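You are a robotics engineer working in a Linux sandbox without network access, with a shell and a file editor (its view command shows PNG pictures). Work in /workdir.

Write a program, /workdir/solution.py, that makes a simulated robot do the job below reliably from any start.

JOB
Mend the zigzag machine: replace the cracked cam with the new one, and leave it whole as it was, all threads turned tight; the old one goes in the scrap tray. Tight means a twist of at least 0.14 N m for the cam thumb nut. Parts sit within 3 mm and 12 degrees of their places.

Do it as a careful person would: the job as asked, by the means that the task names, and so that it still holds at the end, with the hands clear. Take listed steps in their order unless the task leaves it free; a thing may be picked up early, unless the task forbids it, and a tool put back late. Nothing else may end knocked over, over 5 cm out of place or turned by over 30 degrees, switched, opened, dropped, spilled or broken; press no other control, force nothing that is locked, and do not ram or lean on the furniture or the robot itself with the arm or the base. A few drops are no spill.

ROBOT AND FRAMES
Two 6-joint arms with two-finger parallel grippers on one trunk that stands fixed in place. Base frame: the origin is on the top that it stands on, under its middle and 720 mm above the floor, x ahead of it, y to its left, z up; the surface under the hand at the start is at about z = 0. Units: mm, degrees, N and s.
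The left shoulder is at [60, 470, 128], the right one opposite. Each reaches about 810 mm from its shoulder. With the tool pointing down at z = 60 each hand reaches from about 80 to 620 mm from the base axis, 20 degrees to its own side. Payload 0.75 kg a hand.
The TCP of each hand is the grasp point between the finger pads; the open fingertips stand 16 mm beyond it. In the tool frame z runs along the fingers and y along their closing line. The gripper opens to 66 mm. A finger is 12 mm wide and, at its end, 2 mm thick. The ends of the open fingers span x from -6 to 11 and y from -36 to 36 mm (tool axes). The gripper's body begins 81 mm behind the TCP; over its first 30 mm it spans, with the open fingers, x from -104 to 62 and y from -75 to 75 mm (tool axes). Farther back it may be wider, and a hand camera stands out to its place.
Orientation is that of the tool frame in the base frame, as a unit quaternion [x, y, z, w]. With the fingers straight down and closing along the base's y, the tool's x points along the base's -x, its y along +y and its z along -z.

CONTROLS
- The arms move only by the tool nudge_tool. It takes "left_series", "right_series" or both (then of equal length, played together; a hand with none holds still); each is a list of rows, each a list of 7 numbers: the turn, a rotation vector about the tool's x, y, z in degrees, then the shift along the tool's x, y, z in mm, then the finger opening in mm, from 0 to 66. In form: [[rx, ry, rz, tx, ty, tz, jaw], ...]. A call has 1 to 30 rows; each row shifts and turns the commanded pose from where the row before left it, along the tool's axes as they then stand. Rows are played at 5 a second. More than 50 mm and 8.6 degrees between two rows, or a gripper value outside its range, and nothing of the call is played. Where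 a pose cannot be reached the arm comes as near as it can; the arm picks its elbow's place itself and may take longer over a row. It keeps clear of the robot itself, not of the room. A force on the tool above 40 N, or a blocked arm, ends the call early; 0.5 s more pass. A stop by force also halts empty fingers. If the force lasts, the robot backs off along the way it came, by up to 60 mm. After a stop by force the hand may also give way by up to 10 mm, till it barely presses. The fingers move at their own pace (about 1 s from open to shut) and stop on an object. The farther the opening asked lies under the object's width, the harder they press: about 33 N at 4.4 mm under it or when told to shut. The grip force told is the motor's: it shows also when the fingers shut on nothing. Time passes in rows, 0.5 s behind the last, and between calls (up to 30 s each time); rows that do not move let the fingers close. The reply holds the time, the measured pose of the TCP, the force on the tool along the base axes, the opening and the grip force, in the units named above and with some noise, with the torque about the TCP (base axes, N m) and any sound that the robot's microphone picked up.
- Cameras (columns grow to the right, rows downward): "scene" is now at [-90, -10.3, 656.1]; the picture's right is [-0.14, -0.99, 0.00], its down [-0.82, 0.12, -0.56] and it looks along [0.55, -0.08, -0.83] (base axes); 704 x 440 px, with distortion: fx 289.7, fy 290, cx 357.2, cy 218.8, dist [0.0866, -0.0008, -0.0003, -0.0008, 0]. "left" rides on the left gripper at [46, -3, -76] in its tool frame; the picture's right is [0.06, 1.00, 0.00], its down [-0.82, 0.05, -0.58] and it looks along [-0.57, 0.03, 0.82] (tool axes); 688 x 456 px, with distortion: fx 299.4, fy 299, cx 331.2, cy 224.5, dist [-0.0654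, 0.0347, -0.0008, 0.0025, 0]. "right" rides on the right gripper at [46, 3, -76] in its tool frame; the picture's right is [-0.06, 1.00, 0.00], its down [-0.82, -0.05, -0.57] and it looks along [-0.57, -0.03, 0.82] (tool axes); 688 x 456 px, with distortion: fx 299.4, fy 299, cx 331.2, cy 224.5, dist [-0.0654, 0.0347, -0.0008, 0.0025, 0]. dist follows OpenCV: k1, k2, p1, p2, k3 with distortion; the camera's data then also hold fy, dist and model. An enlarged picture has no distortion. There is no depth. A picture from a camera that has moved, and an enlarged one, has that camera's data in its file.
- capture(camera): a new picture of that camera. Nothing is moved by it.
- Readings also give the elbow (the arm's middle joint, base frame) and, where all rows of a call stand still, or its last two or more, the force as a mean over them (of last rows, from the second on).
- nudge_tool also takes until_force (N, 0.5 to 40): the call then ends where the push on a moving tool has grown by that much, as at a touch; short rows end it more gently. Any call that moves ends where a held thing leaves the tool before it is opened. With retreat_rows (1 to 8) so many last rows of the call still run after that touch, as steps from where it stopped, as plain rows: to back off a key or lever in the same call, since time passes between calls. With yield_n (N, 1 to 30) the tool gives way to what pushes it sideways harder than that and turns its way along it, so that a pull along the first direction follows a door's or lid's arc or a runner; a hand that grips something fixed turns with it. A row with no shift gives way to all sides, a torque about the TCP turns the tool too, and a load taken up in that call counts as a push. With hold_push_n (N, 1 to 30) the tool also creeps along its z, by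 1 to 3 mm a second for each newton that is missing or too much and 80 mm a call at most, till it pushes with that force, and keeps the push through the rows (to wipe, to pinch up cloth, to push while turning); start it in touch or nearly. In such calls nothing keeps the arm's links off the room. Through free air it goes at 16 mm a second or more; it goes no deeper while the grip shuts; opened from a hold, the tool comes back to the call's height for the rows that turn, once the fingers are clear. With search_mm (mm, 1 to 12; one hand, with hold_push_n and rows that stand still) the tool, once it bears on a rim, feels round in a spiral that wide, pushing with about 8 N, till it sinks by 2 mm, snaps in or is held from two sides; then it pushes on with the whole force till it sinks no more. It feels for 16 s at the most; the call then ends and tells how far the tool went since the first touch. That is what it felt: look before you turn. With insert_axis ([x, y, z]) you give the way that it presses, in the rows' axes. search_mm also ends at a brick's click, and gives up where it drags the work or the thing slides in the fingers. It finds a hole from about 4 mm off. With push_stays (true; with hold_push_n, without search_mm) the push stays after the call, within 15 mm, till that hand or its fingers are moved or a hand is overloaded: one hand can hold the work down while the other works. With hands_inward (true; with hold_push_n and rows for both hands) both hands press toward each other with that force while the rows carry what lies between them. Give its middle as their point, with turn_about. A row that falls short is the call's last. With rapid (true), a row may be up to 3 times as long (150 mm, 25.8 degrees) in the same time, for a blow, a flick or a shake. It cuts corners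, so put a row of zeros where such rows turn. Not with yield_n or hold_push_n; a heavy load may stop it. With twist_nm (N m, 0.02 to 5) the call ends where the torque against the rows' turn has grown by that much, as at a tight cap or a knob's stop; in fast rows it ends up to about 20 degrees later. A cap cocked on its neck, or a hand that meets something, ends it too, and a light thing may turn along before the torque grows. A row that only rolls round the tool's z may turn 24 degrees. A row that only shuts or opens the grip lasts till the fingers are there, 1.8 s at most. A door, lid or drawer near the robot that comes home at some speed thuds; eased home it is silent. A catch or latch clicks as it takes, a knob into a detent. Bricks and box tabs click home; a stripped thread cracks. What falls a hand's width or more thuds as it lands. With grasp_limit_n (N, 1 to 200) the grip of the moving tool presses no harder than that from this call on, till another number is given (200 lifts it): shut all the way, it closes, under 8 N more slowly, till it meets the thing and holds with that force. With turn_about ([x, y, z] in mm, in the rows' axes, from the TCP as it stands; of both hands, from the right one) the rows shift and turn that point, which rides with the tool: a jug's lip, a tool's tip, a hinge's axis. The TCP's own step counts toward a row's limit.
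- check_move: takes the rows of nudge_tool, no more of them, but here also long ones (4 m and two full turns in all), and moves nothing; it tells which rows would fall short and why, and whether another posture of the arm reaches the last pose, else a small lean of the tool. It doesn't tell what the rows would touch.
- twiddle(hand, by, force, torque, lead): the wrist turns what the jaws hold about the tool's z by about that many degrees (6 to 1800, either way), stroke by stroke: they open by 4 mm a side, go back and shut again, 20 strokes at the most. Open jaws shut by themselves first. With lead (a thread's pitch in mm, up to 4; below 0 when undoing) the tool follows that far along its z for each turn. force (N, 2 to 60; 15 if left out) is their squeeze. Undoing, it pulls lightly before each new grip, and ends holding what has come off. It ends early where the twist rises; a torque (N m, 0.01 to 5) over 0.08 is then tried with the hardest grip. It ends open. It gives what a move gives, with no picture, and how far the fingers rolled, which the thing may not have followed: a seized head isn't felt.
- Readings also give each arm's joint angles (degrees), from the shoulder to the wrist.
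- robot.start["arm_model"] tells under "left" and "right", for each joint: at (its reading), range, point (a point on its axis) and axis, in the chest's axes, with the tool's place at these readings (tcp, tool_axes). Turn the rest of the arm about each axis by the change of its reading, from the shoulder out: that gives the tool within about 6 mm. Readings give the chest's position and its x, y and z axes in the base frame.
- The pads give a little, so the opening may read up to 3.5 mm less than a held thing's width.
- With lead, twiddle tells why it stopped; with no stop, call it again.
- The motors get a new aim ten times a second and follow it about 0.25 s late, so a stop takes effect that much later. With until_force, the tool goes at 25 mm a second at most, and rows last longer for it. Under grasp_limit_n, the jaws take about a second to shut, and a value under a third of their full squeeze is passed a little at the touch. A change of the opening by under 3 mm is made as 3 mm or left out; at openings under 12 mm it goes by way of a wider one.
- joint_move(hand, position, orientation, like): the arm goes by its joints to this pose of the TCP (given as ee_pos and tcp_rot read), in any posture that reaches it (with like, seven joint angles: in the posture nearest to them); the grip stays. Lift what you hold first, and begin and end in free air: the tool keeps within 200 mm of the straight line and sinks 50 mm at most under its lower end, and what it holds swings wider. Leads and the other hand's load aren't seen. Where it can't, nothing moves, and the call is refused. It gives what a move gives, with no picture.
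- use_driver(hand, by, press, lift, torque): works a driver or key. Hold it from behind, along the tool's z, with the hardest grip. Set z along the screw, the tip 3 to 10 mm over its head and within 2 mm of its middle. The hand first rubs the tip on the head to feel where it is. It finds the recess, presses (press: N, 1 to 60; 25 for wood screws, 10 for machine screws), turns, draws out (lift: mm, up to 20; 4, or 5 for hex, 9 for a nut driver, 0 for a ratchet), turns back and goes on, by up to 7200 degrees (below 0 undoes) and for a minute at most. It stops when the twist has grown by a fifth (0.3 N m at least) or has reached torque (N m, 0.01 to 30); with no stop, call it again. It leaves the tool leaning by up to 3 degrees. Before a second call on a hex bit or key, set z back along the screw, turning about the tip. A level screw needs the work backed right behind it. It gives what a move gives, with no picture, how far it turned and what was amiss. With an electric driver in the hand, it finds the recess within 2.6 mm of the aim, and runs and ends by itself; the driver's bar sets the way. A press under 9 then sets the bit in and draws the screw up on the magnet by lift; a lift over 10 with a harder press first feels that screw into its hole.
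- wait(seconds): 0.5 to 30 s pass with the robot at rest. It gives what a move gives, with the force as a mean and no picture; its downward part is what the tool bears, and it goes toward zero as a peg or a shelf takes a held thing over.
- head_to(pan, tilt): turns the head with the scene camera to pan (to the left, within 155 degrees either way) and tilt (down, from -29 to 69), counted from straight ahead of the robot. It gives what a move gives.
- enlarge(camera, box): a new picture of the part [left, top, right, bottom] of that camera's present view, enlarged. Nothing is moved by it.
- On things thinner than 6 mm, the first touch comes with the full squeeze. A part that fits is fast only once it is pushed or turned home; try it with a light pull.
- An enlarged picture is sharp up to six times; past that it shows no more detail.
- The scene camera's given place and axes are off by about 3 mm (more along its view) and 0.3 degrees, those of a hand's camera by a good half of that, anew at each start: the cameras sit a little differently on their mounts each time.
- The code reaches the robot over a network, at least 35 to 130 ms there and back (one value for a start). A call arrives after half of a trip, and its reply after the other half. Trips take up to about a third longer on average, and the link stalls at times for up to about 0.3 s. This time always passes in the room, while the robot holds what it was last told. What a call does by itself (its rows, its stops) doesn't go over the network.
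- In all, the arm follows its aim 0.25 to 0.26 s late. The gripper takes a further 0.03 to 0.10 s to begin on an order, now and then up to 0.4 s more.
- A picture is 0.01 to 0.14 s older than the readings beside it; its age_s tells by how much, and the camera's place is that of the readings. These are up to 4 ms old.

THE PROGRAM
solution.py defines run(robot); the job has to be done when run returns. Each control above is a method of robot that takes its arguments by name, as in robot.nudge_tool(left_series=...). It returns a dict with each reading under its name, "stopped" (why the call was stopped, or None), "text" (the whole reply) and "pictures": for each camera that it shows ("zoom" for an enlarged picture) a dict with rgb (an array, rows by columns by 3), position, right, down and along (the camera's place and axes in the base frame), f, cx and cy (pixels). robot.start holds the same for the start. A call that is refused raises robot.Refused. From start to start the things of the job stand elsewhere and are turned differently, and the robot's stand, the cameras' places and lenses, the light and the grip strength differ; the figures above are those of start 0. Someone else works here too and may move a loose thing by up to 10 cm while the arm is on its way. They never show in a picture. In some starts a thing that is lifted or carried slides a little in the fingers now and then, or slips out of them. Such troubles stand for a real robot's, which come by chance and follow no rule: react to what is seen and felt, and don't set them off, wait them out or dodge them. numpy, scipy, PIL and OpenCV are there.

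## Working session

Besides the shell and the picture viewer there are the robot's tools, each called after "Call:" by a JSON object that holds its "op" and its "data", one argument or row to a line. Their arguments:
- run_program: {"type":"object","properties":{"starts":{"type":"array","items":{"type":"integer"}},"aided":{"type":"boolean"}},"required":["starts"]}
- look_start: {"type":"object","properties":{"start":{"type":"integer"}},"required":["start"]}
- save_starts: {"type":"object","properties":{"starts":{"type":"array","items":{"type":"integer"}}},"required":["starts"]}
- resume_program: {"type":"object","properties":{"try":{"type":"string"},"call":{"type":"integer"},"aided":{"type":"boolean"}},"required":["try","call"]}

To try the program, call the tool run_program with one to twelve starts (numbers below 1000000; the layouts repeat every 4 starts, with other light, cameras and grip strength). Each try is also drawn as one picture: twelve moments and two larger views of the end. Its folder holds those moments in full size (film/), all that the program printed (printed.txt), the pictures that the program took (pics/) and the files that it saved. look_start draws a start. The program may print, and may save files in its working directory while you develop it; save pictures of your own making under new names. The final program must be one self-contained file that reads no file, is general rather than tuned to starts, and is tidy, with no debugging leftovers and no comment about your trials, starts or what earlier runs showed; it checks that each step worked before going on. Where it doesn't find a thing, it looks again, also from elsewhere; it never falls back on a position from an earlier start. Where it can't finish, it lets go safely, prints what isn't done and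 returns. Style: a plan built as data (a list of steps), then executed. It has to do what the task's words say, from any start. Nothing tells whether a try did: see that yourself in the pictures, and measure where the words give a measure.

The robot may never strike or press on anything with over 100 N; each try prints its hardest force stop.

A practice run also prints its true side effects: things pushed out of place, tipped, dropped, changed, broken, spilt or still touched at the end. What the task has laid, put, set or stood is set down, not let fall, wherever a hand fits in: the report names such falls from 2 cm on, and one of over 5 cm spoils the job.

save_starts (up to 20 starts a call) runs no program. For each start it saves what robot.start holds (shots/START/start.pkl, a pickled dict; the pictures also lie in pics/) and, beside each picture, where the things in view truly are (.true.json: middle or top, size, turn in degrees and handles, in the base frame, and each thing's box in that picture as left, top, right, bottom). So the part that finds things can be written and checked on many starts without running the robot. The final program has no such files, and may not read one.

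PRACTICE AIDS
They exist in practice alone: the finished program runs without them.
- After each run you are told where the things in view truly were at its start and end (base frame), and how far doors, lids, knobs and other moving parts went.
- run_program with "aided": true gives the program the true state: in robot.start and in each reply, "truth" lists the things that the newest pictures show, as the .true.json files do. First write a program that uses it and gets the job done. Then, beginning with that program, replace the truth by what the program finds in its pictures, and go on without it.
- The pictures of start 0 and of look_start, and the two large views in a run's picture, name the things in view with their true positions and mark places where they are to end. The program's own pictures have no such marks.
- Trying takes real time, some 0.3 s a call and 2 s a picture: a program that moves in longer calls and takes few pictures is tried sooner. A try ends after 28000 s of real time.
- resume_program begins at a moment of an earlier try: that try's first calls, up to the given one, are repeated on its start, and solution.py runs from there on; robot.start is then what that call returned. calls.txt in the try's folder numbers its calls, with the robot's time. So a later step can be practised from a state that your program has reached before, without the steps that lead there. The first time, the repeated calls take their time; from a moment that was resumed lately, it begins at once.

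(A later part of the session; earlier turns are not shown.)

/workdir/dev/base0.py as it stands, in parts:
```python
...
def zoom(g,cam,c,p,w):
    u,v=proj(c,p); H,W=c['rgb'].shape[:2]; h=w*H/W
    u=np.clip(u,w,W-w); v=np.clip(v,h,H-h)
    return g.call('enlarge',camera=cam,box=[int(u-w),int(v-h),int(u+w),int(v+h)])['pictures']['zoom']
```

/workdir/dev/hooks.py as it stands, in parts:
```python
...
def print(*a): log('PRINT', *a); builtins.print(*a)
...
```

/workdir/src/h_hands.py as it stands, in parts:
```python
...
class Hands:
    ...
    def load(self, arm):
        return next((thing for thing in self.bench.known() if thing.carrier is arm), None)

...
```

View /tmp/stack.png

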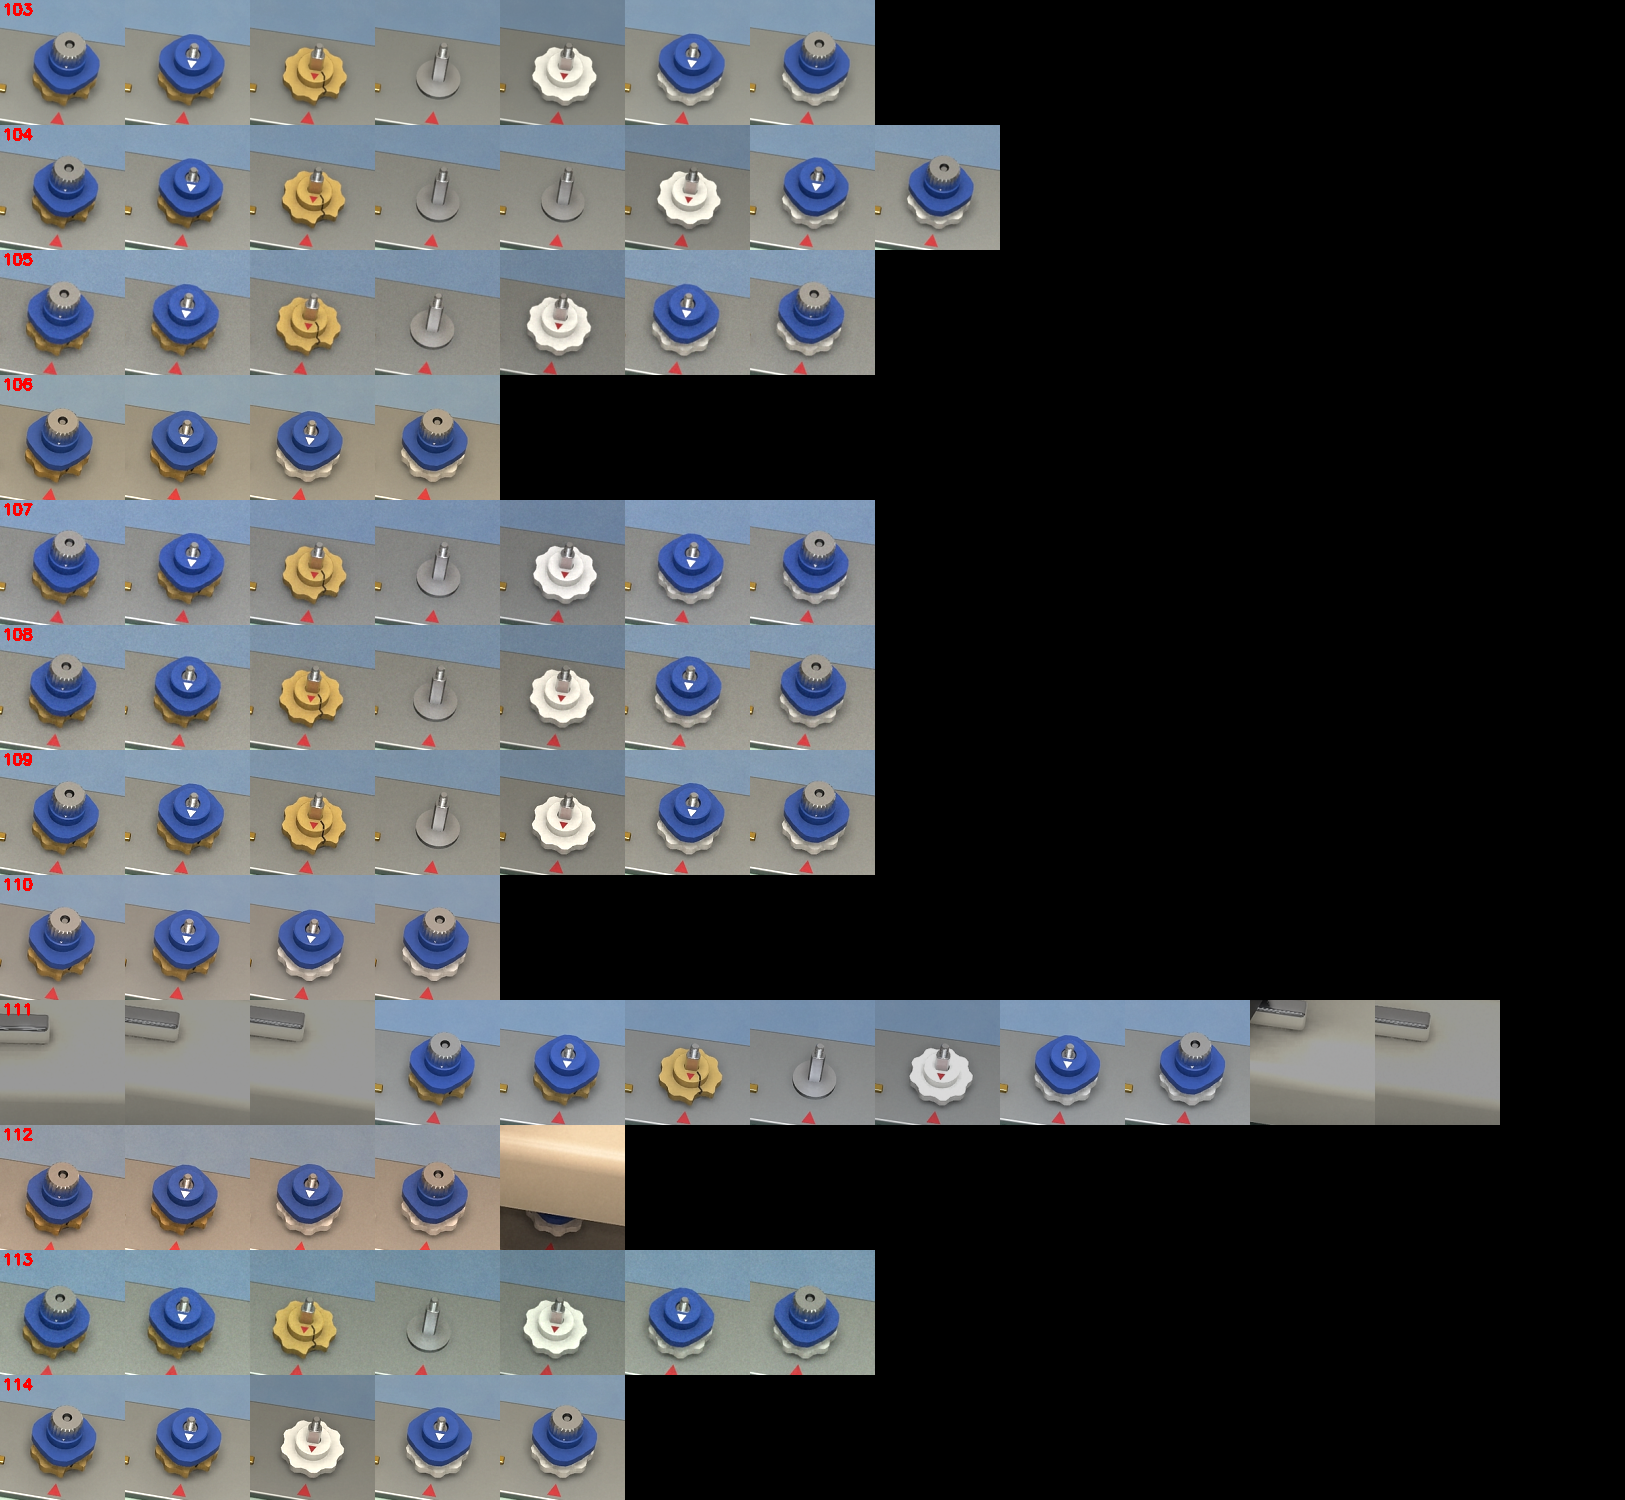

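Call:
{"op": "run_program", "data": {
  "starts": [115,116,117,118,119,120,121,122,123,124,125,126]
}}

```text
start 115: the program ran to its end; ended at 655 s after 501 calls; force stops 0; side effects: none; picture: runs/042_start115/film.png
truly, at the start (base frame, mm): new cam middle [165.0, 320.0, 8.0], turned -65.0 degrees; top cover middle [195.0, 57.0, 230.0], turned -90.0 degrees; scrap tray top [145.0, -260.0, 4.0], turned -90.0 degrees; leaflet middle [427.0, -336.0, 133.0], turned -93.0 degrees; fabric bolt middle [360.0, -800.0, 203.0], turned -91.0 degrees; scrap tray middle [145.0, -260.0, 13.0], turned -90.0 degrees
truly, at the end (base frame, mm): top cover middle [195.0, 58.0, 230.0], turned -90.0 degrees; cracked cam middle [148.0, -255.0, 12.0], turned -110.0 degrees; scrap tray top [145.0, -260.0, 4.0], turned -90.0 degrees; leaflet middle [427.0, -336.0, 133.0], turned -93.0 degrees; fabric bolt middle [360.0, -800.0, 203.0], turned -91.0 degrees; scrap tray middle [145.0, -260.0, 13.0], turned -90.0 degrees
the nut holds a twist of 0.27 N m
Done: the new cam is in, the machine is whole and the cracked cam lies in the tray.

start 116: the program ran to its end; ended at 661 s after 517 calls; force stops 0; side effects: none; picture: runs/042_start116/film.png
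truly, at the start (base frame, mm): new cam middle [165.0, 320.0, 8.0], turned -65.0 degrees; top cover middle [195.0, 57.0, 230.0], turned -90.0 degrees; scrap tray top [145.0, -260.0, 4.0], turned -90.0 degrees; leaflet middle [411.0, -307.0, 133.0], turned -86.0 degrees; fabric bolt middle [360.0, -800.0, 203.0], turned -91.0 degrees; scrap tray middle [145.0, -260.0, 13.0], turned -90.0 degrees
truly, at the end (base frame, mm): top cover middle [195.0, 57.0, 230.0], turned -90.0 degrees; cracked cam middle [148.0, -257.0, 12.0], turned -111.0 degrees; scrap tray top [145.0, -260.0, 4.0], turned -90.0 degrees; leaflet middle [411.0, -307.0, 133.0], turned -86.0 degrees; fabric bolt middle [360.0, -800.0, 203.0], turned -91.0 degrees; scrap tray middle [145.0, -260.0, 13.0], turned -90.0 degrees
the nut holds a twist of 0.27 N m
Done: the new cam is in, the machine is whole and the cracked cam lies in the tray.

start 117: the program ran to its end; ended at 648 s after 494 calls; force stops 0; side effects: none; picture: runs/042_start117/film.png
truly, at the start (base frame, mm): new cam middle [165.0, 320.0, 8.0], turned -65.0 degrees; top cover middle [195.0, 57.0, 230.0], turned -90.0 degrees; scrap tray top [145.0, -260.0, 4.0], turned -90.0 degrees; leaflet middle [425.0, -315.0, 133.0], turned -81.0 degrees; fabric bolt middle [360.0, -800.0, 203.0], turned -91.0 degrees; scrap tray middle [145.0, -260.0, 13.0], turned -90.0 degrees
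truly, at the end (base frame, mm): top cover middle [195.0, 58.0, 230.0], turned -90.0 degrees; cracked cam middle [148.0, -257.0, 12.0], turned -111.0 degrees; scrap tray top [145.0, -260.0, 4.0], turned -90.0 degrees; leaflet middle [425.0, -315.0, 133.0], turned -81.0 degrees; fabric bolt middle [360.0, -800.0, 203.0], turned -91.0 degrees; scrap tray middle [145.0, -260.0, 13.0], turned -90.0 degrees
the nut holds a twist of 0.24 N m
Done: the new cam is in, the machine is whole and the cracked cam lies in the tray.

start 118: the program ran to its end; ended at 656 s after 497 calls; force stops 0; side effects: none; picture: runs/042_start118/film.png
truly, at the start (base frame, mm): new cam middle [165.0, 320.0, 8.0], turned -65.0 degrees; top cover middle [195.0, 57.0, 230.0], turned -90.0 degrees; scrap tray top [145.0, -260.0, 4.0], turned -90.0 degrees; leaflet middle [464.0, -315.0, 133.0], turned -74.0 degrees; fabric bolt middle [360.0, -800.0, 203.0], turned -91.0 degrees; scrap tray middle [145.0, -260.0, 13.0], turned -90.0 degrees
truly, at the end (base frame, mm): top cover middle [196.0, 57.0, 230.0], turned -90.0 degrees; cracked cam middle [148.0, -258.0, 12.0], turned -111.0 degrees; scrap tray top [145.0, -260.0, 4.0], turned -90.0 degrees; leaflet middle [464.0, -315.0, 133.0], turned -74.0 degrees; fabric bolt middle [360.0, -800.0, 203.0], turned -91.0 degrees; scrap tray middle [145.0, -260.0, 13.0], turned -90.0 degrees
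the nut holds a twist of 0.27 N m
Done: the new cam is in, the machine is whole and the cracked cam lies in the tray.

start 119: the program ran to its end; ended at 701 s after 548 calls; force stops 0; side effects: none; picture: runs/042_start119/film.png
truly, at the start (base frame, mm): new cam middle [165.0, 320.0, 8.0], turned -65.0 degrees; top cover middle [195.0, 57.0, 230.0], turned -90.0 degrees; scrap tray top [145.0, -260.0, 4.0], turned -90.0 degrees; leaflet middle [427.0, -336.0, 133.0], turned -93.0 degrees; fabric bolt middle [360.0, -800.0, 203.0], turned -91.0 degrees; scrap tray middle [145.0, -260.0, 13.0], turned -90.0 degrees
truly, at the end (base frame, mm): top cover middle [195.0, 58.0, 230.0], turned -90.0 degrees; cracked cam middle [148.0, -257.0, 12.0], turned -110.0 degrees; scrap tray top [145.0, -260.0, 4.0], turned -90.0 degrees; leaflet middle [427.0, -336.0, 133.0], turned -93.0 degrees; fabric bolt middle [360.0, -800.0, 203.0], turned -91.0 degrees; scrap tray middle [145.0, -260.0, 13.0], turned -90.0 degrees
the nut holds a twist of 0.26 N m
Done: the new cam is in, the machine is whole and the cracked cam lies in the tray.

start 120: the program ran to its end; ended at 704 s after 558 calls; force stops 0; side effects: none; picture: runs/042_start120/film.png
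truly, at the start (base frame, mm): new cam middle [165.0, 320.0, 8.0], turned -65.0 degrees; top cover middle [195.0, 57.0, 230.0], turned -90.0 degrees; scrap tray top [145.0, -260.0, 4.0], turned -90.0 degrees; leaflet middle [411.0, -307.0, 133.0], turned -86.0 degrees; fabric bolt middle [360.0, -800.0, 203.0], turned -91.0 degrees; scrap tray middle [145.0, -260.0, 13.0], turned -90.0 degrees
truly, at the end (base frame, mm): top cover middle [195.0, 58.0, 230.0], turned -90.0 degrees; cracked cam middle [148.0, -258.0, 12.0], turned -111.0 degrees; scrap tray top [145.0, -260.0, 4.0], turned -90.0 degrees; leaflet middle [411.0, -307.0, 133.0], turned -86.0 degrees; fabric bolt middle [360.0, -800.0, 203.0], turned -91.0 degrees; scrap tray middle [145.0, -260.0, 13.0], turned -90.0 degrees
fit the new cam: the new cam is not where it was
the nut holds a twist of 0.31 N m
Done: the new cam is in, the machine is whole and the cracked cam lies in the tray.

start 121: the program ran to its end; ended at 695 s after 580 calls; force stops 0; side effects: none; picture: runs/042_start121/film.png
truly, at the start (base frame, mm): new cam middle [165.0, 320.0, 8.0], turned -65.0 degrees; top cover middle [195.0, 57.0, 230.0], turned -90.0 degrees; scrap tray top [145.0, -260.0, 4.0], turned -90.0 degrees; leaflet middle [425.0, -315.0, 133.0], turned -81.0 degrees; fabric bolt middle [360.0, -800.0, 203.0], turned -91.0 degrees; scrap tray middle [145.0, -260.0, 13.0], turned -90.0 degrees
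truly, at the end (base frame, mm): top cover middle [196.0, 57.0, 230.0], turned -90.0 degrees; cracked cam middle [146.0, -255.0, 12.0], turned -111.0 degrees; scrap tray top [145.0, -260.0, 4.0], turned -90.0 degrees; leaflet middle [425.0, -315.0, 133.0], turned -81.0 degrees; fabric bolt middle [360.0, -800.0, 203.0], turned -91.0 degrees; scrap tray middle [145.0, -260.0, 13.0], turned -90.0 degrees
the nut holds a twist of 0.27 N m
Done: the new cam is in, the machine is whole and the cracked cam lies in the tray.

start 122: the program ran to its end; ended at 700 s after 521 calls; force stops 0; side effects: none; picture: runs/042_start122/film.png
truly, at the start (base frame, mm): new cam middle [165.0, 320.0, 8.0], turned -65.0 degrees; top cover middle [195.0, 57.0, 230.0], turned -90.0 degrees; scrap tray top [145.0, -260.0, 4.0], turned -90.0 degrees; leaflet middle [464.0, -315.0, 133.0], turned -74.0 degrees; fabric bolt middle [360.0, -800.0, 203.0], turned -91.0 degrees; scrap tray middle [145.0, -260.0, 13.0], turned -90.0 degrees
truly, at the end (base frame, mm): top cover middle [195.0, 57.0, 230.0], turned -90.0 degrees; cracked cam middle [151.0, -258.0, 12.0], turned -111.0 degrees; scrap tray top [145.0, -260.0, 4.0], turned -90.0 degrees; leaflet middle [464.0, -315.0, 133.0], turned -74.0 degrees; fabric bolt middle [360.0, -800.0, 203.0], turned -91.0 degrees; scrap tray middle [145.0, -260.0, 13.0], turned -90.0 degrees
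the nut holds a twist of 0.22 N m
Done: the new cam is in, the machine is whole and the cracked cam lies in the tray.

start 123: the program ran to its end; ended at 703 s after 535 calls; force stops 0; side effects: none; picture: runs/042_start123/film.png
truly, at the start (base frame, mm): new cam middle [165.0, 320.0, 8.0], turned -65.0 degrees; top cover middle [195.0, 57.0, 230.0], turned -90.0 degrees; scrap tray top [145.0, -260.0, 4.0], turned -90.0 degrees; leaflet middle [427.0, -336.0, 133.0], turned -93.0 degrees; fabric bolt middle [360.0, -800.0, 203.0], turned -91.0 degrees; scrap tray middle [145.0, -260.0, 13.0], turned -90.0 degrees
truly, at the end (base frame, mm): top cover middle [195.0, 58.0, 230.0], turned -90.0 degrees; cracked cam middle [146.0, -256.0, 12.0], turned -110.0 degrees; scrap tray top [145.0, -260.0, 4.0], turned -90.0 degrees; leaflet middle [427.0, -336.0, 133.0], turned -93.0 degrees; fabric bolt middle [360.0, -800.0, 203.0], turned -91.0 degrees; scrap tray middle [145.0, -260.0, 13.0], turned -90.0 degrees
the nut holds a twist of 0.20 N m
Done: the new cam is in, the machine is whole and the cracked cam lies in the tray.

start 124: the program ran to its end; ended at 684 s after 691 calls; force stops 0; side effects: none; picture: runs/042_start124/film.png
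truly, at the start (base frame, mm): new cam middle [165.0, 320.0, 8.0], turned -65.0 degrees; top cover middle [195.0, 57.0, 230.0], turned -90.0 degrees; scrap tray top [145.0, -260.0, 4.0], turned -90.0 degrees; leaflet middle [411.0, -307.0, 133.0], turned -86.0 degrees; fabric bolt middle [360.0, -800.0, 203.0], turned -91.0 degrees; scrap tray middle [145.0, -260.0, 13.0], turned -90.0 degrees
truly, at the end (base frame, mm): top cover middle [195.0, 57.0, 230.0], turned -90.0 degrees; cracked cam middle [148.0, -256.0, 12.0], turned -112.0 degrees; scrap tray top [145.0, -260.0, 4.0], turned -90.0 degrees; leaflet middle [411.0, -307.0, 133.0], turned -86.0 degrees; fabric bolt middle [360.0, -800.0, 203.0], turned -91.0 degrees; scrap tray middle [145.0, -260.0, 13.0], turned -90.0 degrees
the nut holds a twist of 0.25 N m
Done: the new cam is in, the machine is whole and the cracked cam lies in the tray.

start 125: the program ran to its end; ended at 646 s after 594 calls; force stops 0; side effects: none; picture: runs/042_start125/film.png
truly, at the start (base frame, mm): new cam middle [165.0, 320.0, 8.0], turned -65.0 degrees; top cover middle [195.0, 57.0, 230.0], turned -90.0 degrees; scrap tray top [145.0, -260.0, 4.0], turned -90.0 degrees; leaflet middle [425.0, -315.0, 133.0], turned -81.0 degrees; fabric bolt middle [360.0, -800.0, 203.0], turned -91.0 degrees; scrap tray middle [145.0, -260.0, 13.0], turned -90.0 degrees
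truly, at the end (base frame, mm): top cover middle [196.0, 57.0, 230.0], turned -90.0 degrees; cracked cam middle [148.0, -256.0, 12.0], turned -111.0 degrees; scrap tray top [145.0, -260.0, 4.0], turned -90.0 degrees; leaflet middle [425.0, -315.0, 133.0], turned -81.0 degrees; fabric bolt middle [360.0, -800.0, 203.0], turned -91.0 degrees; scrap tray middle [145.0, -260.0, 13.0], turned -90.0 degrees
the nut holds a twist of 0.29 N m
Done: the new cam is in, the machine is whole and the cracked cam lies in the tray.

start 126: the program ran to its end; ended at 719 s after 527 calls; force stops 0; side effects: none; picture: runs/042_start126/film.png
truly, at the start (base frame, mm): new cam middle [165.0, 320.0, 8.0], turned -65.0 degrees; top cover middle [195.0, 57.0, 230.0], turned -90.0 degrees; scrap tray top [145.0, -260.0, 4.0], turned -90.0 degrees; leaflet middle [464.0, -315.0, 133.0], turned -74.0 degrees; fabric bolt middle [360.0, -800.0, 203.0], turned -91.0 degrees; scrap tray middle [145.0, -260.0, 13.0], turned -90.0 degrees
truly, at the end (base frame, mm): top cover middle [196.0, 57.0, 230.0], turned -90.0 degrees; cracked cam middle [149.0, -257.0, 12.0], turned -112.0 degrees; scrap tray top [145.0, -260.0, 4.0], turned -90.0 degrees; leaflet middle [464.0, -315.0, 133.0], turned -74.0 degrees; fabric bolt middle [360.0, -800.0, 203.0], turned -91.0 degrees; scrap tray middle [145.0, -260.0, 13.0], turned -90.0 degrees
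the nut holds a twist of 0.27 N m
Done: the new cam is in, the machine is whole and the cracked cam lies in the tray.
```

Call:
{"op": "run_program", "data": {
  "starts": [127,128,129,130,131,132,133,134,135,136,137,138]
}}

```text
start 127: the program ran to its end; ended at 721 s after 518 calls; force stops 0; side effects: none; picture: runs/043_start127/film.png
truly, at the start (base frame, mm): new cam middle [165.0, 320.0, 8.0], turned -65.0 degrees; top cover middle [195.0, 57.0, 230.0], turned -90.0 degrees; scrap tray top [145.0, -260.0, 4.0], turned -90.0 degrees; leaflet middle [427.0, -336.0, 133.0], turned -93.0 degrees; fabric bolt middle [360.0, -800.0, 203.0], turned -91.0 degrees; scrap tray middle [145.0, -260.0, 13.0], turned -90.0 degrees
truly, at the end (base frame, mm): top cover middle [194.0, 58.0, 230.0], turned -90.0 degrees; cracked cam middle [145.0, -257.0, 12.0], turned -110.0 degrees; scrap tray top [145.0, -260.0, 4.0], turned -90.0 degrees; leaflet middle [427.0, -336.0, 133.0], turned -93.0 degrees; fabric bolt middle [360.0, -800.0, 203.0], turned -91.0 degrees; scrap tray middle [145.0, -260.0, 13.0], turned -90.0 degrees
the nut holds a twist of 0.18 N m
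Done: the new cam is in, the machine is whole and the cracked cam lies in the tray.

start 128: the program ran to its end; ended at 705 s after 528 calls; force stops 0; side effects: none; picture: runs/043_start128/film.png
truly, at the start (base frame, mm): new cam middle [165.0, 320.0, 8.0], turned -65.0 degrees; top cover middle [195.0, 57.0, 230.0], turned -90.0 degrees; scrap tray top [145.0, -260.0, 4.0], turned -90.0 degrees; leaflet middle [411.0, -307.0, 133.0], turned -86.0 degrees; fabric bolt middle [360.0, -800.0, 203.0], turned -91.0 degrees; scrap tray middle [145.0, -260.0, 13.0], turned -90.0 degrees
truly, at the end (base frame, mm): top cover middle [195.0, 58.0, 230.0], turned -90.0 degrees; cracked cam middle [148.0, -258.0, 12.0], turned -111.0 degrees; scrap tray top [145.0, -260.0, 4.0], turned -90.0 degrees; leaflet middle [411.0, -307.0, 133.0], turned -86.0 degrees; fabric bolt middle [360.0, -800.0, 203.0], turned -91.0 degrees; scrap tray middle [145.0, -260.0, 13.0], turned -90.0 degrees
the nut holds a twist of 0.24 N m
Done: the new cam is in, the machine is whole and the cracked cam lies in the tray.

start 129: the program ran to its end; ended at 690 s after 579 calls; force stops 0; side effects: none; picture: runs/043_start129/film.png
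truly, at the start (base frame, mm): new cam middle [165.0, 320.0, 8.0], turned -65.0 degrees; top cover middle [195.0, 57.0, 230.0], turned -90.0 degrees; scrap tray top [145.0, -260.0, 4.0], turned -90.0 degrees; leaflet middle [425.0, -315.0, 133.0], turned -81.0 degrees; fabric bolt middle [360.0, -800.0, 203.0], turned -91.0 degrees; scrap tray middle [145.0, -260.0, 13.0], turned -90.0 degrees
truly, at the end (base frame, mm): top cover middle [195.0, 57.0, 230.0], turned -90.0 degrees; cracked cam middle [147.0, -257.0, 12.0], turned -110.0 degrees; scrap tray top [145.0, -260.0, 4.0], turned -90.0 degrees; leaflet middle [425.0, -315.0, 133.0], turned -81.0 degrees; fabric bolt middle [360.0, -800.0, 203.0], turned -91.0 degrees; scrap tray middle [145.0, -260.0, 13.0], turned -90.0 degrees
the nut holds a twist of 0.31 N m
Done: the new cam is in, the machine is whole and the cracked cam lies in the tray.

start 130: the program ran to its end; ended at 678 s after 519 calls; force stops 0; side effects: none; picture: runs/043_start130/film.png
truly, at the start (base frame, mm): new cam middle [165.0, 320.0, 8.0], turned -65.0 degrees; top cover middle [195.0, 57.0, 230.0], turned -90.0 degrees; scrap tray top [145.0, -260.0, 4.0], turned -90.0 degrees; leaflet middle [464.0, -315.0, 133.0], turned -74.0 degrees; fabric bolt middle [360.0, -800.0, 203.0], turned -91.0 degrees; scrap tray middle [145.0, -260.0, 13.0], turned -90.0 degrees
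truly, at the end (base frame, mm): top cover middle [195.0, 57.0, 230.0], turned -90.0 degrees; cracked cam middle [150.0, -261.0, 12.0], turned -111.0 degrees; scrap tray top [145.0, -260.0, 4.0], turned -90.0 degrees; leaflet middle [464.0, -315.0, 133.0], turned -74.0 degrees; fabric bolt middle [360.0, -800.0, 203.0], turned -91.0 degrees; scrap tray middle [145.0, -260.0, 13.0], turned -90.0 degrees
the nut holds a twist of 0.18 N m
Done: the new cam is in, the machine is whole and the cracked cam lies in the tray.

start 131: the program ran to its end; ended at 1185 s after 702 calls; force stops 0; side effects: none; picture: runs/043_start131/film.png
truly, at the start (base frame, mm): new cam middle [165.0, 320.0, 8.0], turned -65.0 degrees; top cover middle [195.0, 57.0, 230.0], turned -90.0 degrees; scrap tray top [145.0, -260.0, 4.0], turned -90.0 degrees; leaflet middle [427.0, -336.0, 133.0], turned -93.0 degrees; fabric bolt middle [360.0, -800.0, 203.0], turned -91.0 degrees; scrap tray middle [145.0, -260.0, 13.0], turned -90.0 degrees
truly, at the end (base frame, mm): new cam middle [195.0, 5.0, 209.0], turned -90.0 degrees; top cover middle [524.0, 431.0, 40.0], turned -82.0 degrees; cam thumb nut middle [366.0, 383.0, 6.0], turned 107.0 degrees; cracked cam middle [148.0, -256.0, 12.0], turned -110.0 degrees; scrap tray top [145.0, -260.0, 4.0], turned -90.0 degrees; leaflet middle [427.0, -336.0, 133.0], turned -93.0 degrees; fabric bolt middle [360.0, -800.0, 203.0], turned -91.0 degrees; scrap tray middle [145.0, -260.0, 13.0], turned -90.0 degrees
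take the cover off: the left arm was stopped: stopped in row 6 (left hand): the held thing left the tool; the commanded pose is now the measured one
put the scallop cam back: the left arm was stopped: stopped in row 28 (left hand): the held thing left the tool; the commanded pose is now the measured one
put the scallop cam back: the scallop cam is nowhere to be seen
put the scallop cam back: the scallop cam is nowhere to be seen
put the scallop cam back: the scallop cam is nowhere to be seen
put the scallop cam back: the scallop cam is nowhere to be seen
Not done: put the scallop cam back; screw the thumb nut on tight; put the cover back; see that the cracked cam still lies in the tray.

start 132: the program ran to its end; ended at 690 s after 524 calls; force stops 0; side effects: none; picture: runs/043_start132/film.png
truly, at the start (base frame, mm): new cam middle [165.0, 320.0, 8.0], turned -65.0 degrees; top cover middle [195.0, 57.0, 230.0], turned -90.0 degrees; scrap tray top [145.0, -260.0, 4.0], turned -90.0 degrees; leaflet middle [411.0, -307.0, 133.0], turned -86.0 degrees; fabric bolt middle [360.0, -800.0, 203.0], turned -91.0 degrees; scrap tray middle [145.0, -260.0, 13.0], turned -90.0 degrees
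truly, at the end (base frame, mm): top cover middle [195.0, 58.0, 230.0], turned -90.0 degrees; cracked cam middle [147.0, -257.0, 12.0], turned -110.0 degrees; scrap tray top [145.0, -260.0, 4.0], turned -90.0 degrees; leaflet middle [411.0, -307.0, 133.0], turned -86.0 degrees; fabric bolt middle [360.0, -800.0, 203.0], turned -91.0 degrees; scrap tray middle [145.0, -260.0, 13.0], turned -90.0 degrees
the nut holds a twist of 0.32 N m
Done: the new cam is in, the machine is whole and the cracked cam lies in the tray.

start 133: the program ran to its end; ended at 750 s after 643 calls; force stops 0; side effects: none; picture: runs/043_start133/film.png
truly, at the start (base frame, mm): new cam middle [165.0, 320.0, 8.0], turned -65.0 degrees; top cover middle [195.0, 57.0, 230.0], turned -90.0 degrees; scrap tray top [145.0, -260.0, 4.0], turned -90.0 degrees; leaflet middle [425.0, -315.0, 133.0], turned -81.0 degrees; fabric bolt middle [360.0, -800.0, 203.0], turned -91.0 degrees; scrap tray middle [145.0, -260.0, 13.0], turned -90.0 degrees
truly, at the end (base frame, mm): top cover middle [195.0, 57.0, 230.0], turned -90.0 degrees; cracked cam middle [147.0, -255.0, 12.0], turned -111.0 degrees; scrap tray top [145.0, -260.0, 4.0], turned -90.0 degrees; leaflet middle [425.0, -315.0, 133.0], turned -81.0 degrees; fabric bolt middle [360.0, -800.0, 203.0], turned -91.0 degrees; scrap tray middle [145.0, -260.0, 13.0], turned -90.0 degrees
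put the scallop cam back: the scallop cam is not where it was
the nut holds a twist of 0.27 N m
Done: the new cam is in, the machine is whole and the cracked cam lies in the tray.

start 134: the program ran to its end; ended at 654 s after 494 calls; force stops 0; side effects: none; picture: runs/043_start134/film.png
truly, at the start (base frame, mm): new cam middle [165.0, 320.0, 8.0], turned -65.0 degrees; top cover middle [195.0, 57.0, 230.0], turned -90.0 degrees; scrap tray top [145.0, -260.0, 4.0], turned -90.0 degrees; leaflet middle [464.0, -315.0, 133.0], turned -74.0 degrees; fabric bolt middle [360.0, -800.0, 203.0], turned -91.0 degrees; scrap tray middle [145.0, -260.0, 13.0], turned -90.0 degrees
truly, at the end (base frame, mm): top cover middle [196.0, 57.0, 230.0], turned -90.0 degrees; cracked cam middle [150.0, -257.0, 12.0], turned -111.0 degrees; scrap tray top [145.0, -260.0, 4.0], turned -90.0 degrees; leaflet middle [464.0, -315.0, 133.0], turned -74.0 degrees; fabric bolt middle [360.0, -800.0, 203.0], turned -91.0 degrees; scrap tray middle [145.0, -260.0, 13.0], turned -90.0 degrees
the nut holds a twist of 0.19 N m
Done: the new cam is in, the machine is whole and the cracked cam lies in the tray.

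start 135: the program ran to its end; ended at 678 s after 537 calls; force stops 0; side effects: none; picture: runs/043_start135/film.png
truly, at the start (base frame, mm): new cam middle [165.0, 320.0, 8.0], turned -65.0 degrees; top cover middle [195.0, 57.0, 230.0], turned -90.0 degrees; scrap tray top [145.0, -260.0, 4.0], turned -90.0 degrees; leaflet middle [427.0, -336.0, 133.0], turned -93.0 degrees; fabric bolt middle [360.0, -800.0, 203.0], turned -91.0 degrees; scrap tray middle [145.0, -260.0, 13.0], turned -90.0 degrees
truly, at the end (base frame, mm): top cover middle [195.0, 57.0, 230.0], turned -90.0 degrees; cracked cam middle [147.0, -256.0, 12.0], turned -111.0 degrees; scrap tray top [145.0, -260.0, 4.0], turned -90.0 degrees; leaflet middle [427.0, -336.0, 133.0], turned -93.0 degrees; fabric bolt middle [360.0, -800.0, 203.0], turned -91.0 degrees; scrap tray middle [145.0, -260.0, 13.0], turned -90.0 degrees
the nut holds a twist of 0.22 N m
Done: the new cam is in, the machine is whole and the cracked cam lies in the tray.

start 136: the program ran to its end; ended at 671 s after 593 calls; force stops 0; side effects: none; picture: runs/043_start136/film.png
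truly, at the start (base frame, mm): new cam middle [165.0, 320.0, 8.0], turned -65.0 degrees; top cover middle [195.0, 57.0, 230.0], turned -90.0 degrees; scrap tray top [145.0, -260.0, 4.0], turned -90.0 degrees; leaflet middle [411.0, -307.0, 133.0], turned -86.0 degrees; fabric bolt middle [360.0, -800.0, 203.0], turned -91.0 degrees; scrap tray middle [145.0, -260.0, 13.0], turned -90.0 degrees
truly, at the end (base frame, mm): top cover middle [195.0, 57.0, 230.0], turned -90.0 degrees; cracked cam middle [148.0, -258.0, 12.0], turned -111.0 degrees; scrap tray top [145.0, -260.0, 4.0], turned -90.0 degrees; leaflet middle [411.0, -307.0, 133.0], turned -86.0 degrees; fabric bolt middle [360.0, -800.0, 203.0], turned -91.0 degrees; scrap tray middle [145.0, -260.0, 13.0], turned -90.0 degrees
the nut holds a twist of 0.27 N m
Done: the new cam is in, the machine is whole and the cracked cam lies in the tray.

start 137: the program ran to its end; ended at 643 s after 567 calls; force stops 0; side effects: none; picture: runs/043_start137/film.png
truly, at the start (base frame, mm): new cam middle [165.0, 320.0, 8.0], turned -65.0 degrees; top cover middle [195.0, 57.0, 230.0], turned -90.0 degrees; scrap tray top [145.0, -260.0, 4.0], turned -90.0 degrees; leaflet middle [425.0, -315.0, 133.0], turned -81.0 degrees; fabric bolt middle [360.0, -800.0, 203.0], turned -91.0 degrees; scrap tray middle [145.0, -260.0, 13.0], turned -90.0 degrees
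truly, at the end (base frame, mm): top cover middle [195.0, 58.0, 230.0], turned -90.0 degrees; cracked cam middle [148.0, -255.0, 12.0], turned -111.0 degrees; scrap tray top [145.0, -260.0, 4.0], turned -90.0 degrees; leaflet middle [425.0, -315.0, 133.0], turned -81.0 degrees; fabric bolt middle [360.0, -800.0, 203.0], turned -91.0 degrees; scrap tray middle [145.0, -260.0, 13.0], turned -90.0 degrees
the nut holds a twist of 0.23 N m
Done: the new cam is in, the machine is whole and the cracked cam lies in the tray.

start 138: the program ran to its end; ended at 727 s after 535 calls; force stops 0; side effects: none; picture: runs/043_start138/film.png
truly, at the start (base frame, mm): new cam middle [165.0, 320.0, 8.0], turned -65.0 degrees; top cover middle [195.0, 57.0, 230.0], turned -90.0 degrees; scrap tray top [145.0, -260.0, 4.0], turned -90.0 degrees; leaflet middle [464.0, -315.0, 133.0], turned -74.0 degrees; fabric bolt middle [360.0, -800.0, 203.0], turned -91.0 degrees; scrap tray middle [145.0, -260.0, 13.0], turned -90.0 degrees
truly, at the end (base frame, mm): top cover middle [196.0, 57.0, 230.0], turned -90.0 degrees; cracked cam middle [151.0, -260.0, 12.0], turned -112.0 degrees; scrap tray top [145.0, -260.0, 4.0], turned -90.0 degrees; leaflet middle [464.0, -315.0, 133.0], turned -74.0 degrees; fabric bolt middle [360.0, -800.0, 203.0], turned -91.0 degrees; scrap tray middle [145.0, -260.0, 13.0], turned -90.0 degrees
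the nut holds a twist of 0.22 N m
Done: the new cam is in, the machine is whole and the cracked cam lies in the tray.
```

```bash
cd /workdir; ls runs/043_start131/film; awk '{print $1,$2,$4}' runs/043_start131/calls.txt | sed -n '325,440p' | tr '\n' ';' | cut -c1-2600; ls runs/043_start131/pics | wc -l
```

```text
00_0s.png
01_39s.png
02_94s.png
03_137s.png
04_193s.png
05_274s.png
06_423s.png
07_594s.png
08_733s.png
09_858s.png
10_1065s.png
11_1185s.png
325 443.7 head_to;326 443.8 enlarge;327 443.9 enlarge;328 444.2 enlarge;329 446.8 enlarge;330 449.1 enlarge;331 451.4 enlarge;332 453.7 enlarge;333 454.1 enlarge;334 455.8 enlarge;335 458.2 enlarge;336 460.7 enlarge;337 463.4 enlarge;338 463.7 enlarge;339 466.0 head_to;340 466.1 enlarge;341 466.2 enlarge;342 466.6 enlarge;343 469.3 enlarge;344 472.0 enlarge;345 474.7 enlarge;346 477.4 enlarge;347 477.8 enlarge;348 480.6 enlarge;349 483.3 enlarge;350 486.0 enlarge;351 488.7 enlarge;352 489.0 enlarge;353 491.7 enlarge;354 494.4 enlarge;355 497.0 enlarge;356 499.4 enlarge;357 499.7 enlarge;358 502.2 enlarge;359 504.8 enlarge;360 507.3 enlarge;361 511.4 head_to;362 511.5 enlarge;363 516.6 nudge_tool;364 516.7 enlarge;365 517.1 enlarge;366 519.6 enlarge;367 522.1 enlarge;368 528.4 nudge_tool;369 528.5 enlarge;370 528.9 enlarge;371 531.4 enlarge;372 533.9 enlarge;373 536.5 enlarge;374 542.7 nudge_tool;375 542.8 enlarge;376 543.2 enlarge;377 545.7 enlarge;378 548.2 enlarge;379 550.8 enlarge;380 558.2 nudge_tool;381 559.1 joint_move;382 564.2 nudge_tool;383 564.3 enlarge;384 564.7 enlarge;385 567.3 enlarge;386 569.9 enlarge;387 572.5 enlarge;388 579.0 nudge_tool;389 579.0 enlarge;390 579.5 enlarge;391 582.0 enlarge;392 584.6 enlarge;393 587.3 enlarge;394 593.7 nudge_tool;395 593.8 enlarge;396 594.2 enlarge;397 596.9 enlarge;398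 599.4 enlarge;399 602.0 enlarge;400 609.5 nudge_tool;401 610.3 joint_move;402 610.4 enlarge;403 610.6 enlarge;404 610.7 enlarge;405 610.9 enlarge;406 611.0 enlarge;407 611.2 enlarge;408 612.4 enlarge;409 613.6 enlarge;410 613.9 enlarge;411 615.7 enlarge;412 618.3 enlarge;413 620.8 enlarge;414 623.3 enlarge;415 625.9 enlarge;416 626.0 enlarge;417 628.6 enlarge;418 631.2 enlarge;419 633.8 enlarge;420 636.4 enlarge;421 636.5 enlarge;422 639.1 enlarge;423 641.6 enlarge;424 644.0 enlarge;425 647.7 head_to;426 647.8 enlarge;427 648.0 enlarge;428 648.3 enlarge;429 650.8 enlarge;430 653.4 enlarge;431 656.0 enlarge;432 658.6 enlarge;433 659.0 enlarge;434 661.4 enlarge;435 663.9 enlarge;436 666.4 enlarge;437 668.8 enlarge;438 669.2 enlarge;439 671.4 head_to;440 671.5 enlarge;
946
```

View /workdir/runs/043_start131/film.png

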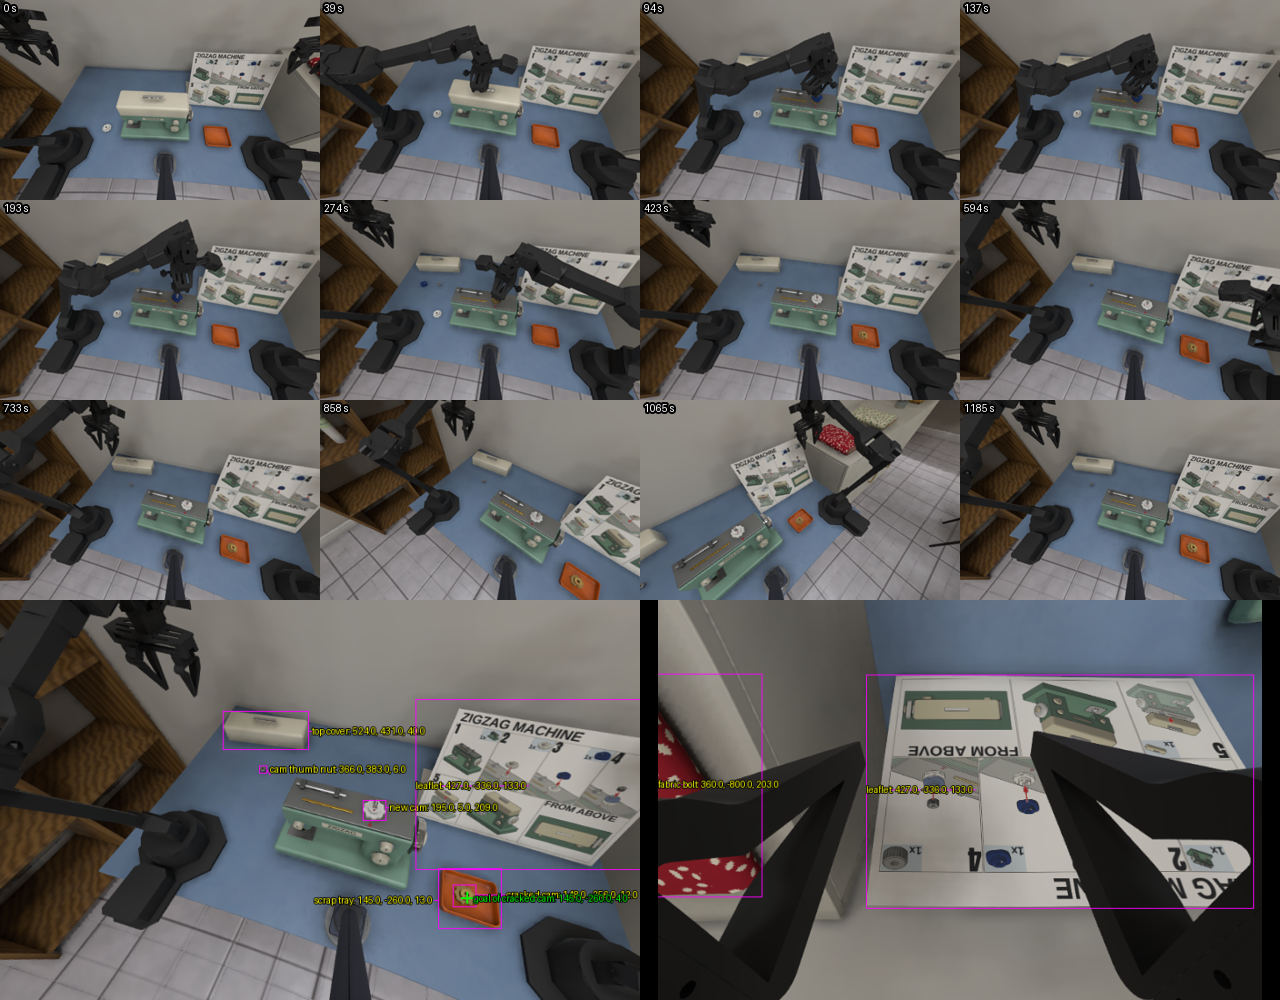

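```bash
cd /workdir && python3 - <<'EOF'
import glob,json,cv2,numpy as np
d='runs/043_start131'
C=[l.split() for l in open(d+'/calls.txt')]
E=[int(c[0]) for c in C if c[3]=='enlarge']
Z=sorted(glob.glob(d+'/pics/*zoom.png')); print(len(E),len(Z))
ims=[]
for n in (364,369,375,383):
    f=Z[E.index(n)]; j=json.load(open(f[:-3]+'json')); print(n,f,np.round(j['position']),np.round(j['along'],2),round(j['f']))
    im=cv2.imread(f); cv2.putText(im,str(n),(5,20),0,.7,(0,0,255),2); ims.append(im)
cv2.imwrite('/tmp/s.png',np.vstack([np.hstack(ims[:2]),np.hstack(ims[2:])]))
EOF
```

```text
470 470
364 runs/043_start131/pics/407_zoom.png [321. 185. 395.] [ 0.43 -0.32 -0.84] 427
369 runs/043_start131/pics/413_zoom.png [264. 397. 400.] [ 0.45 -0.05 -0.89] 426
375 runs/043_start131/pics/419_zoom.png [107. 297. 399.] [ 0.21 -0.4  -0.89] 416
383 runs/043_start131/pics/428_zoom.png [ 322. -180.  394.] [ 0.4   0.38 -0.84] 431
```

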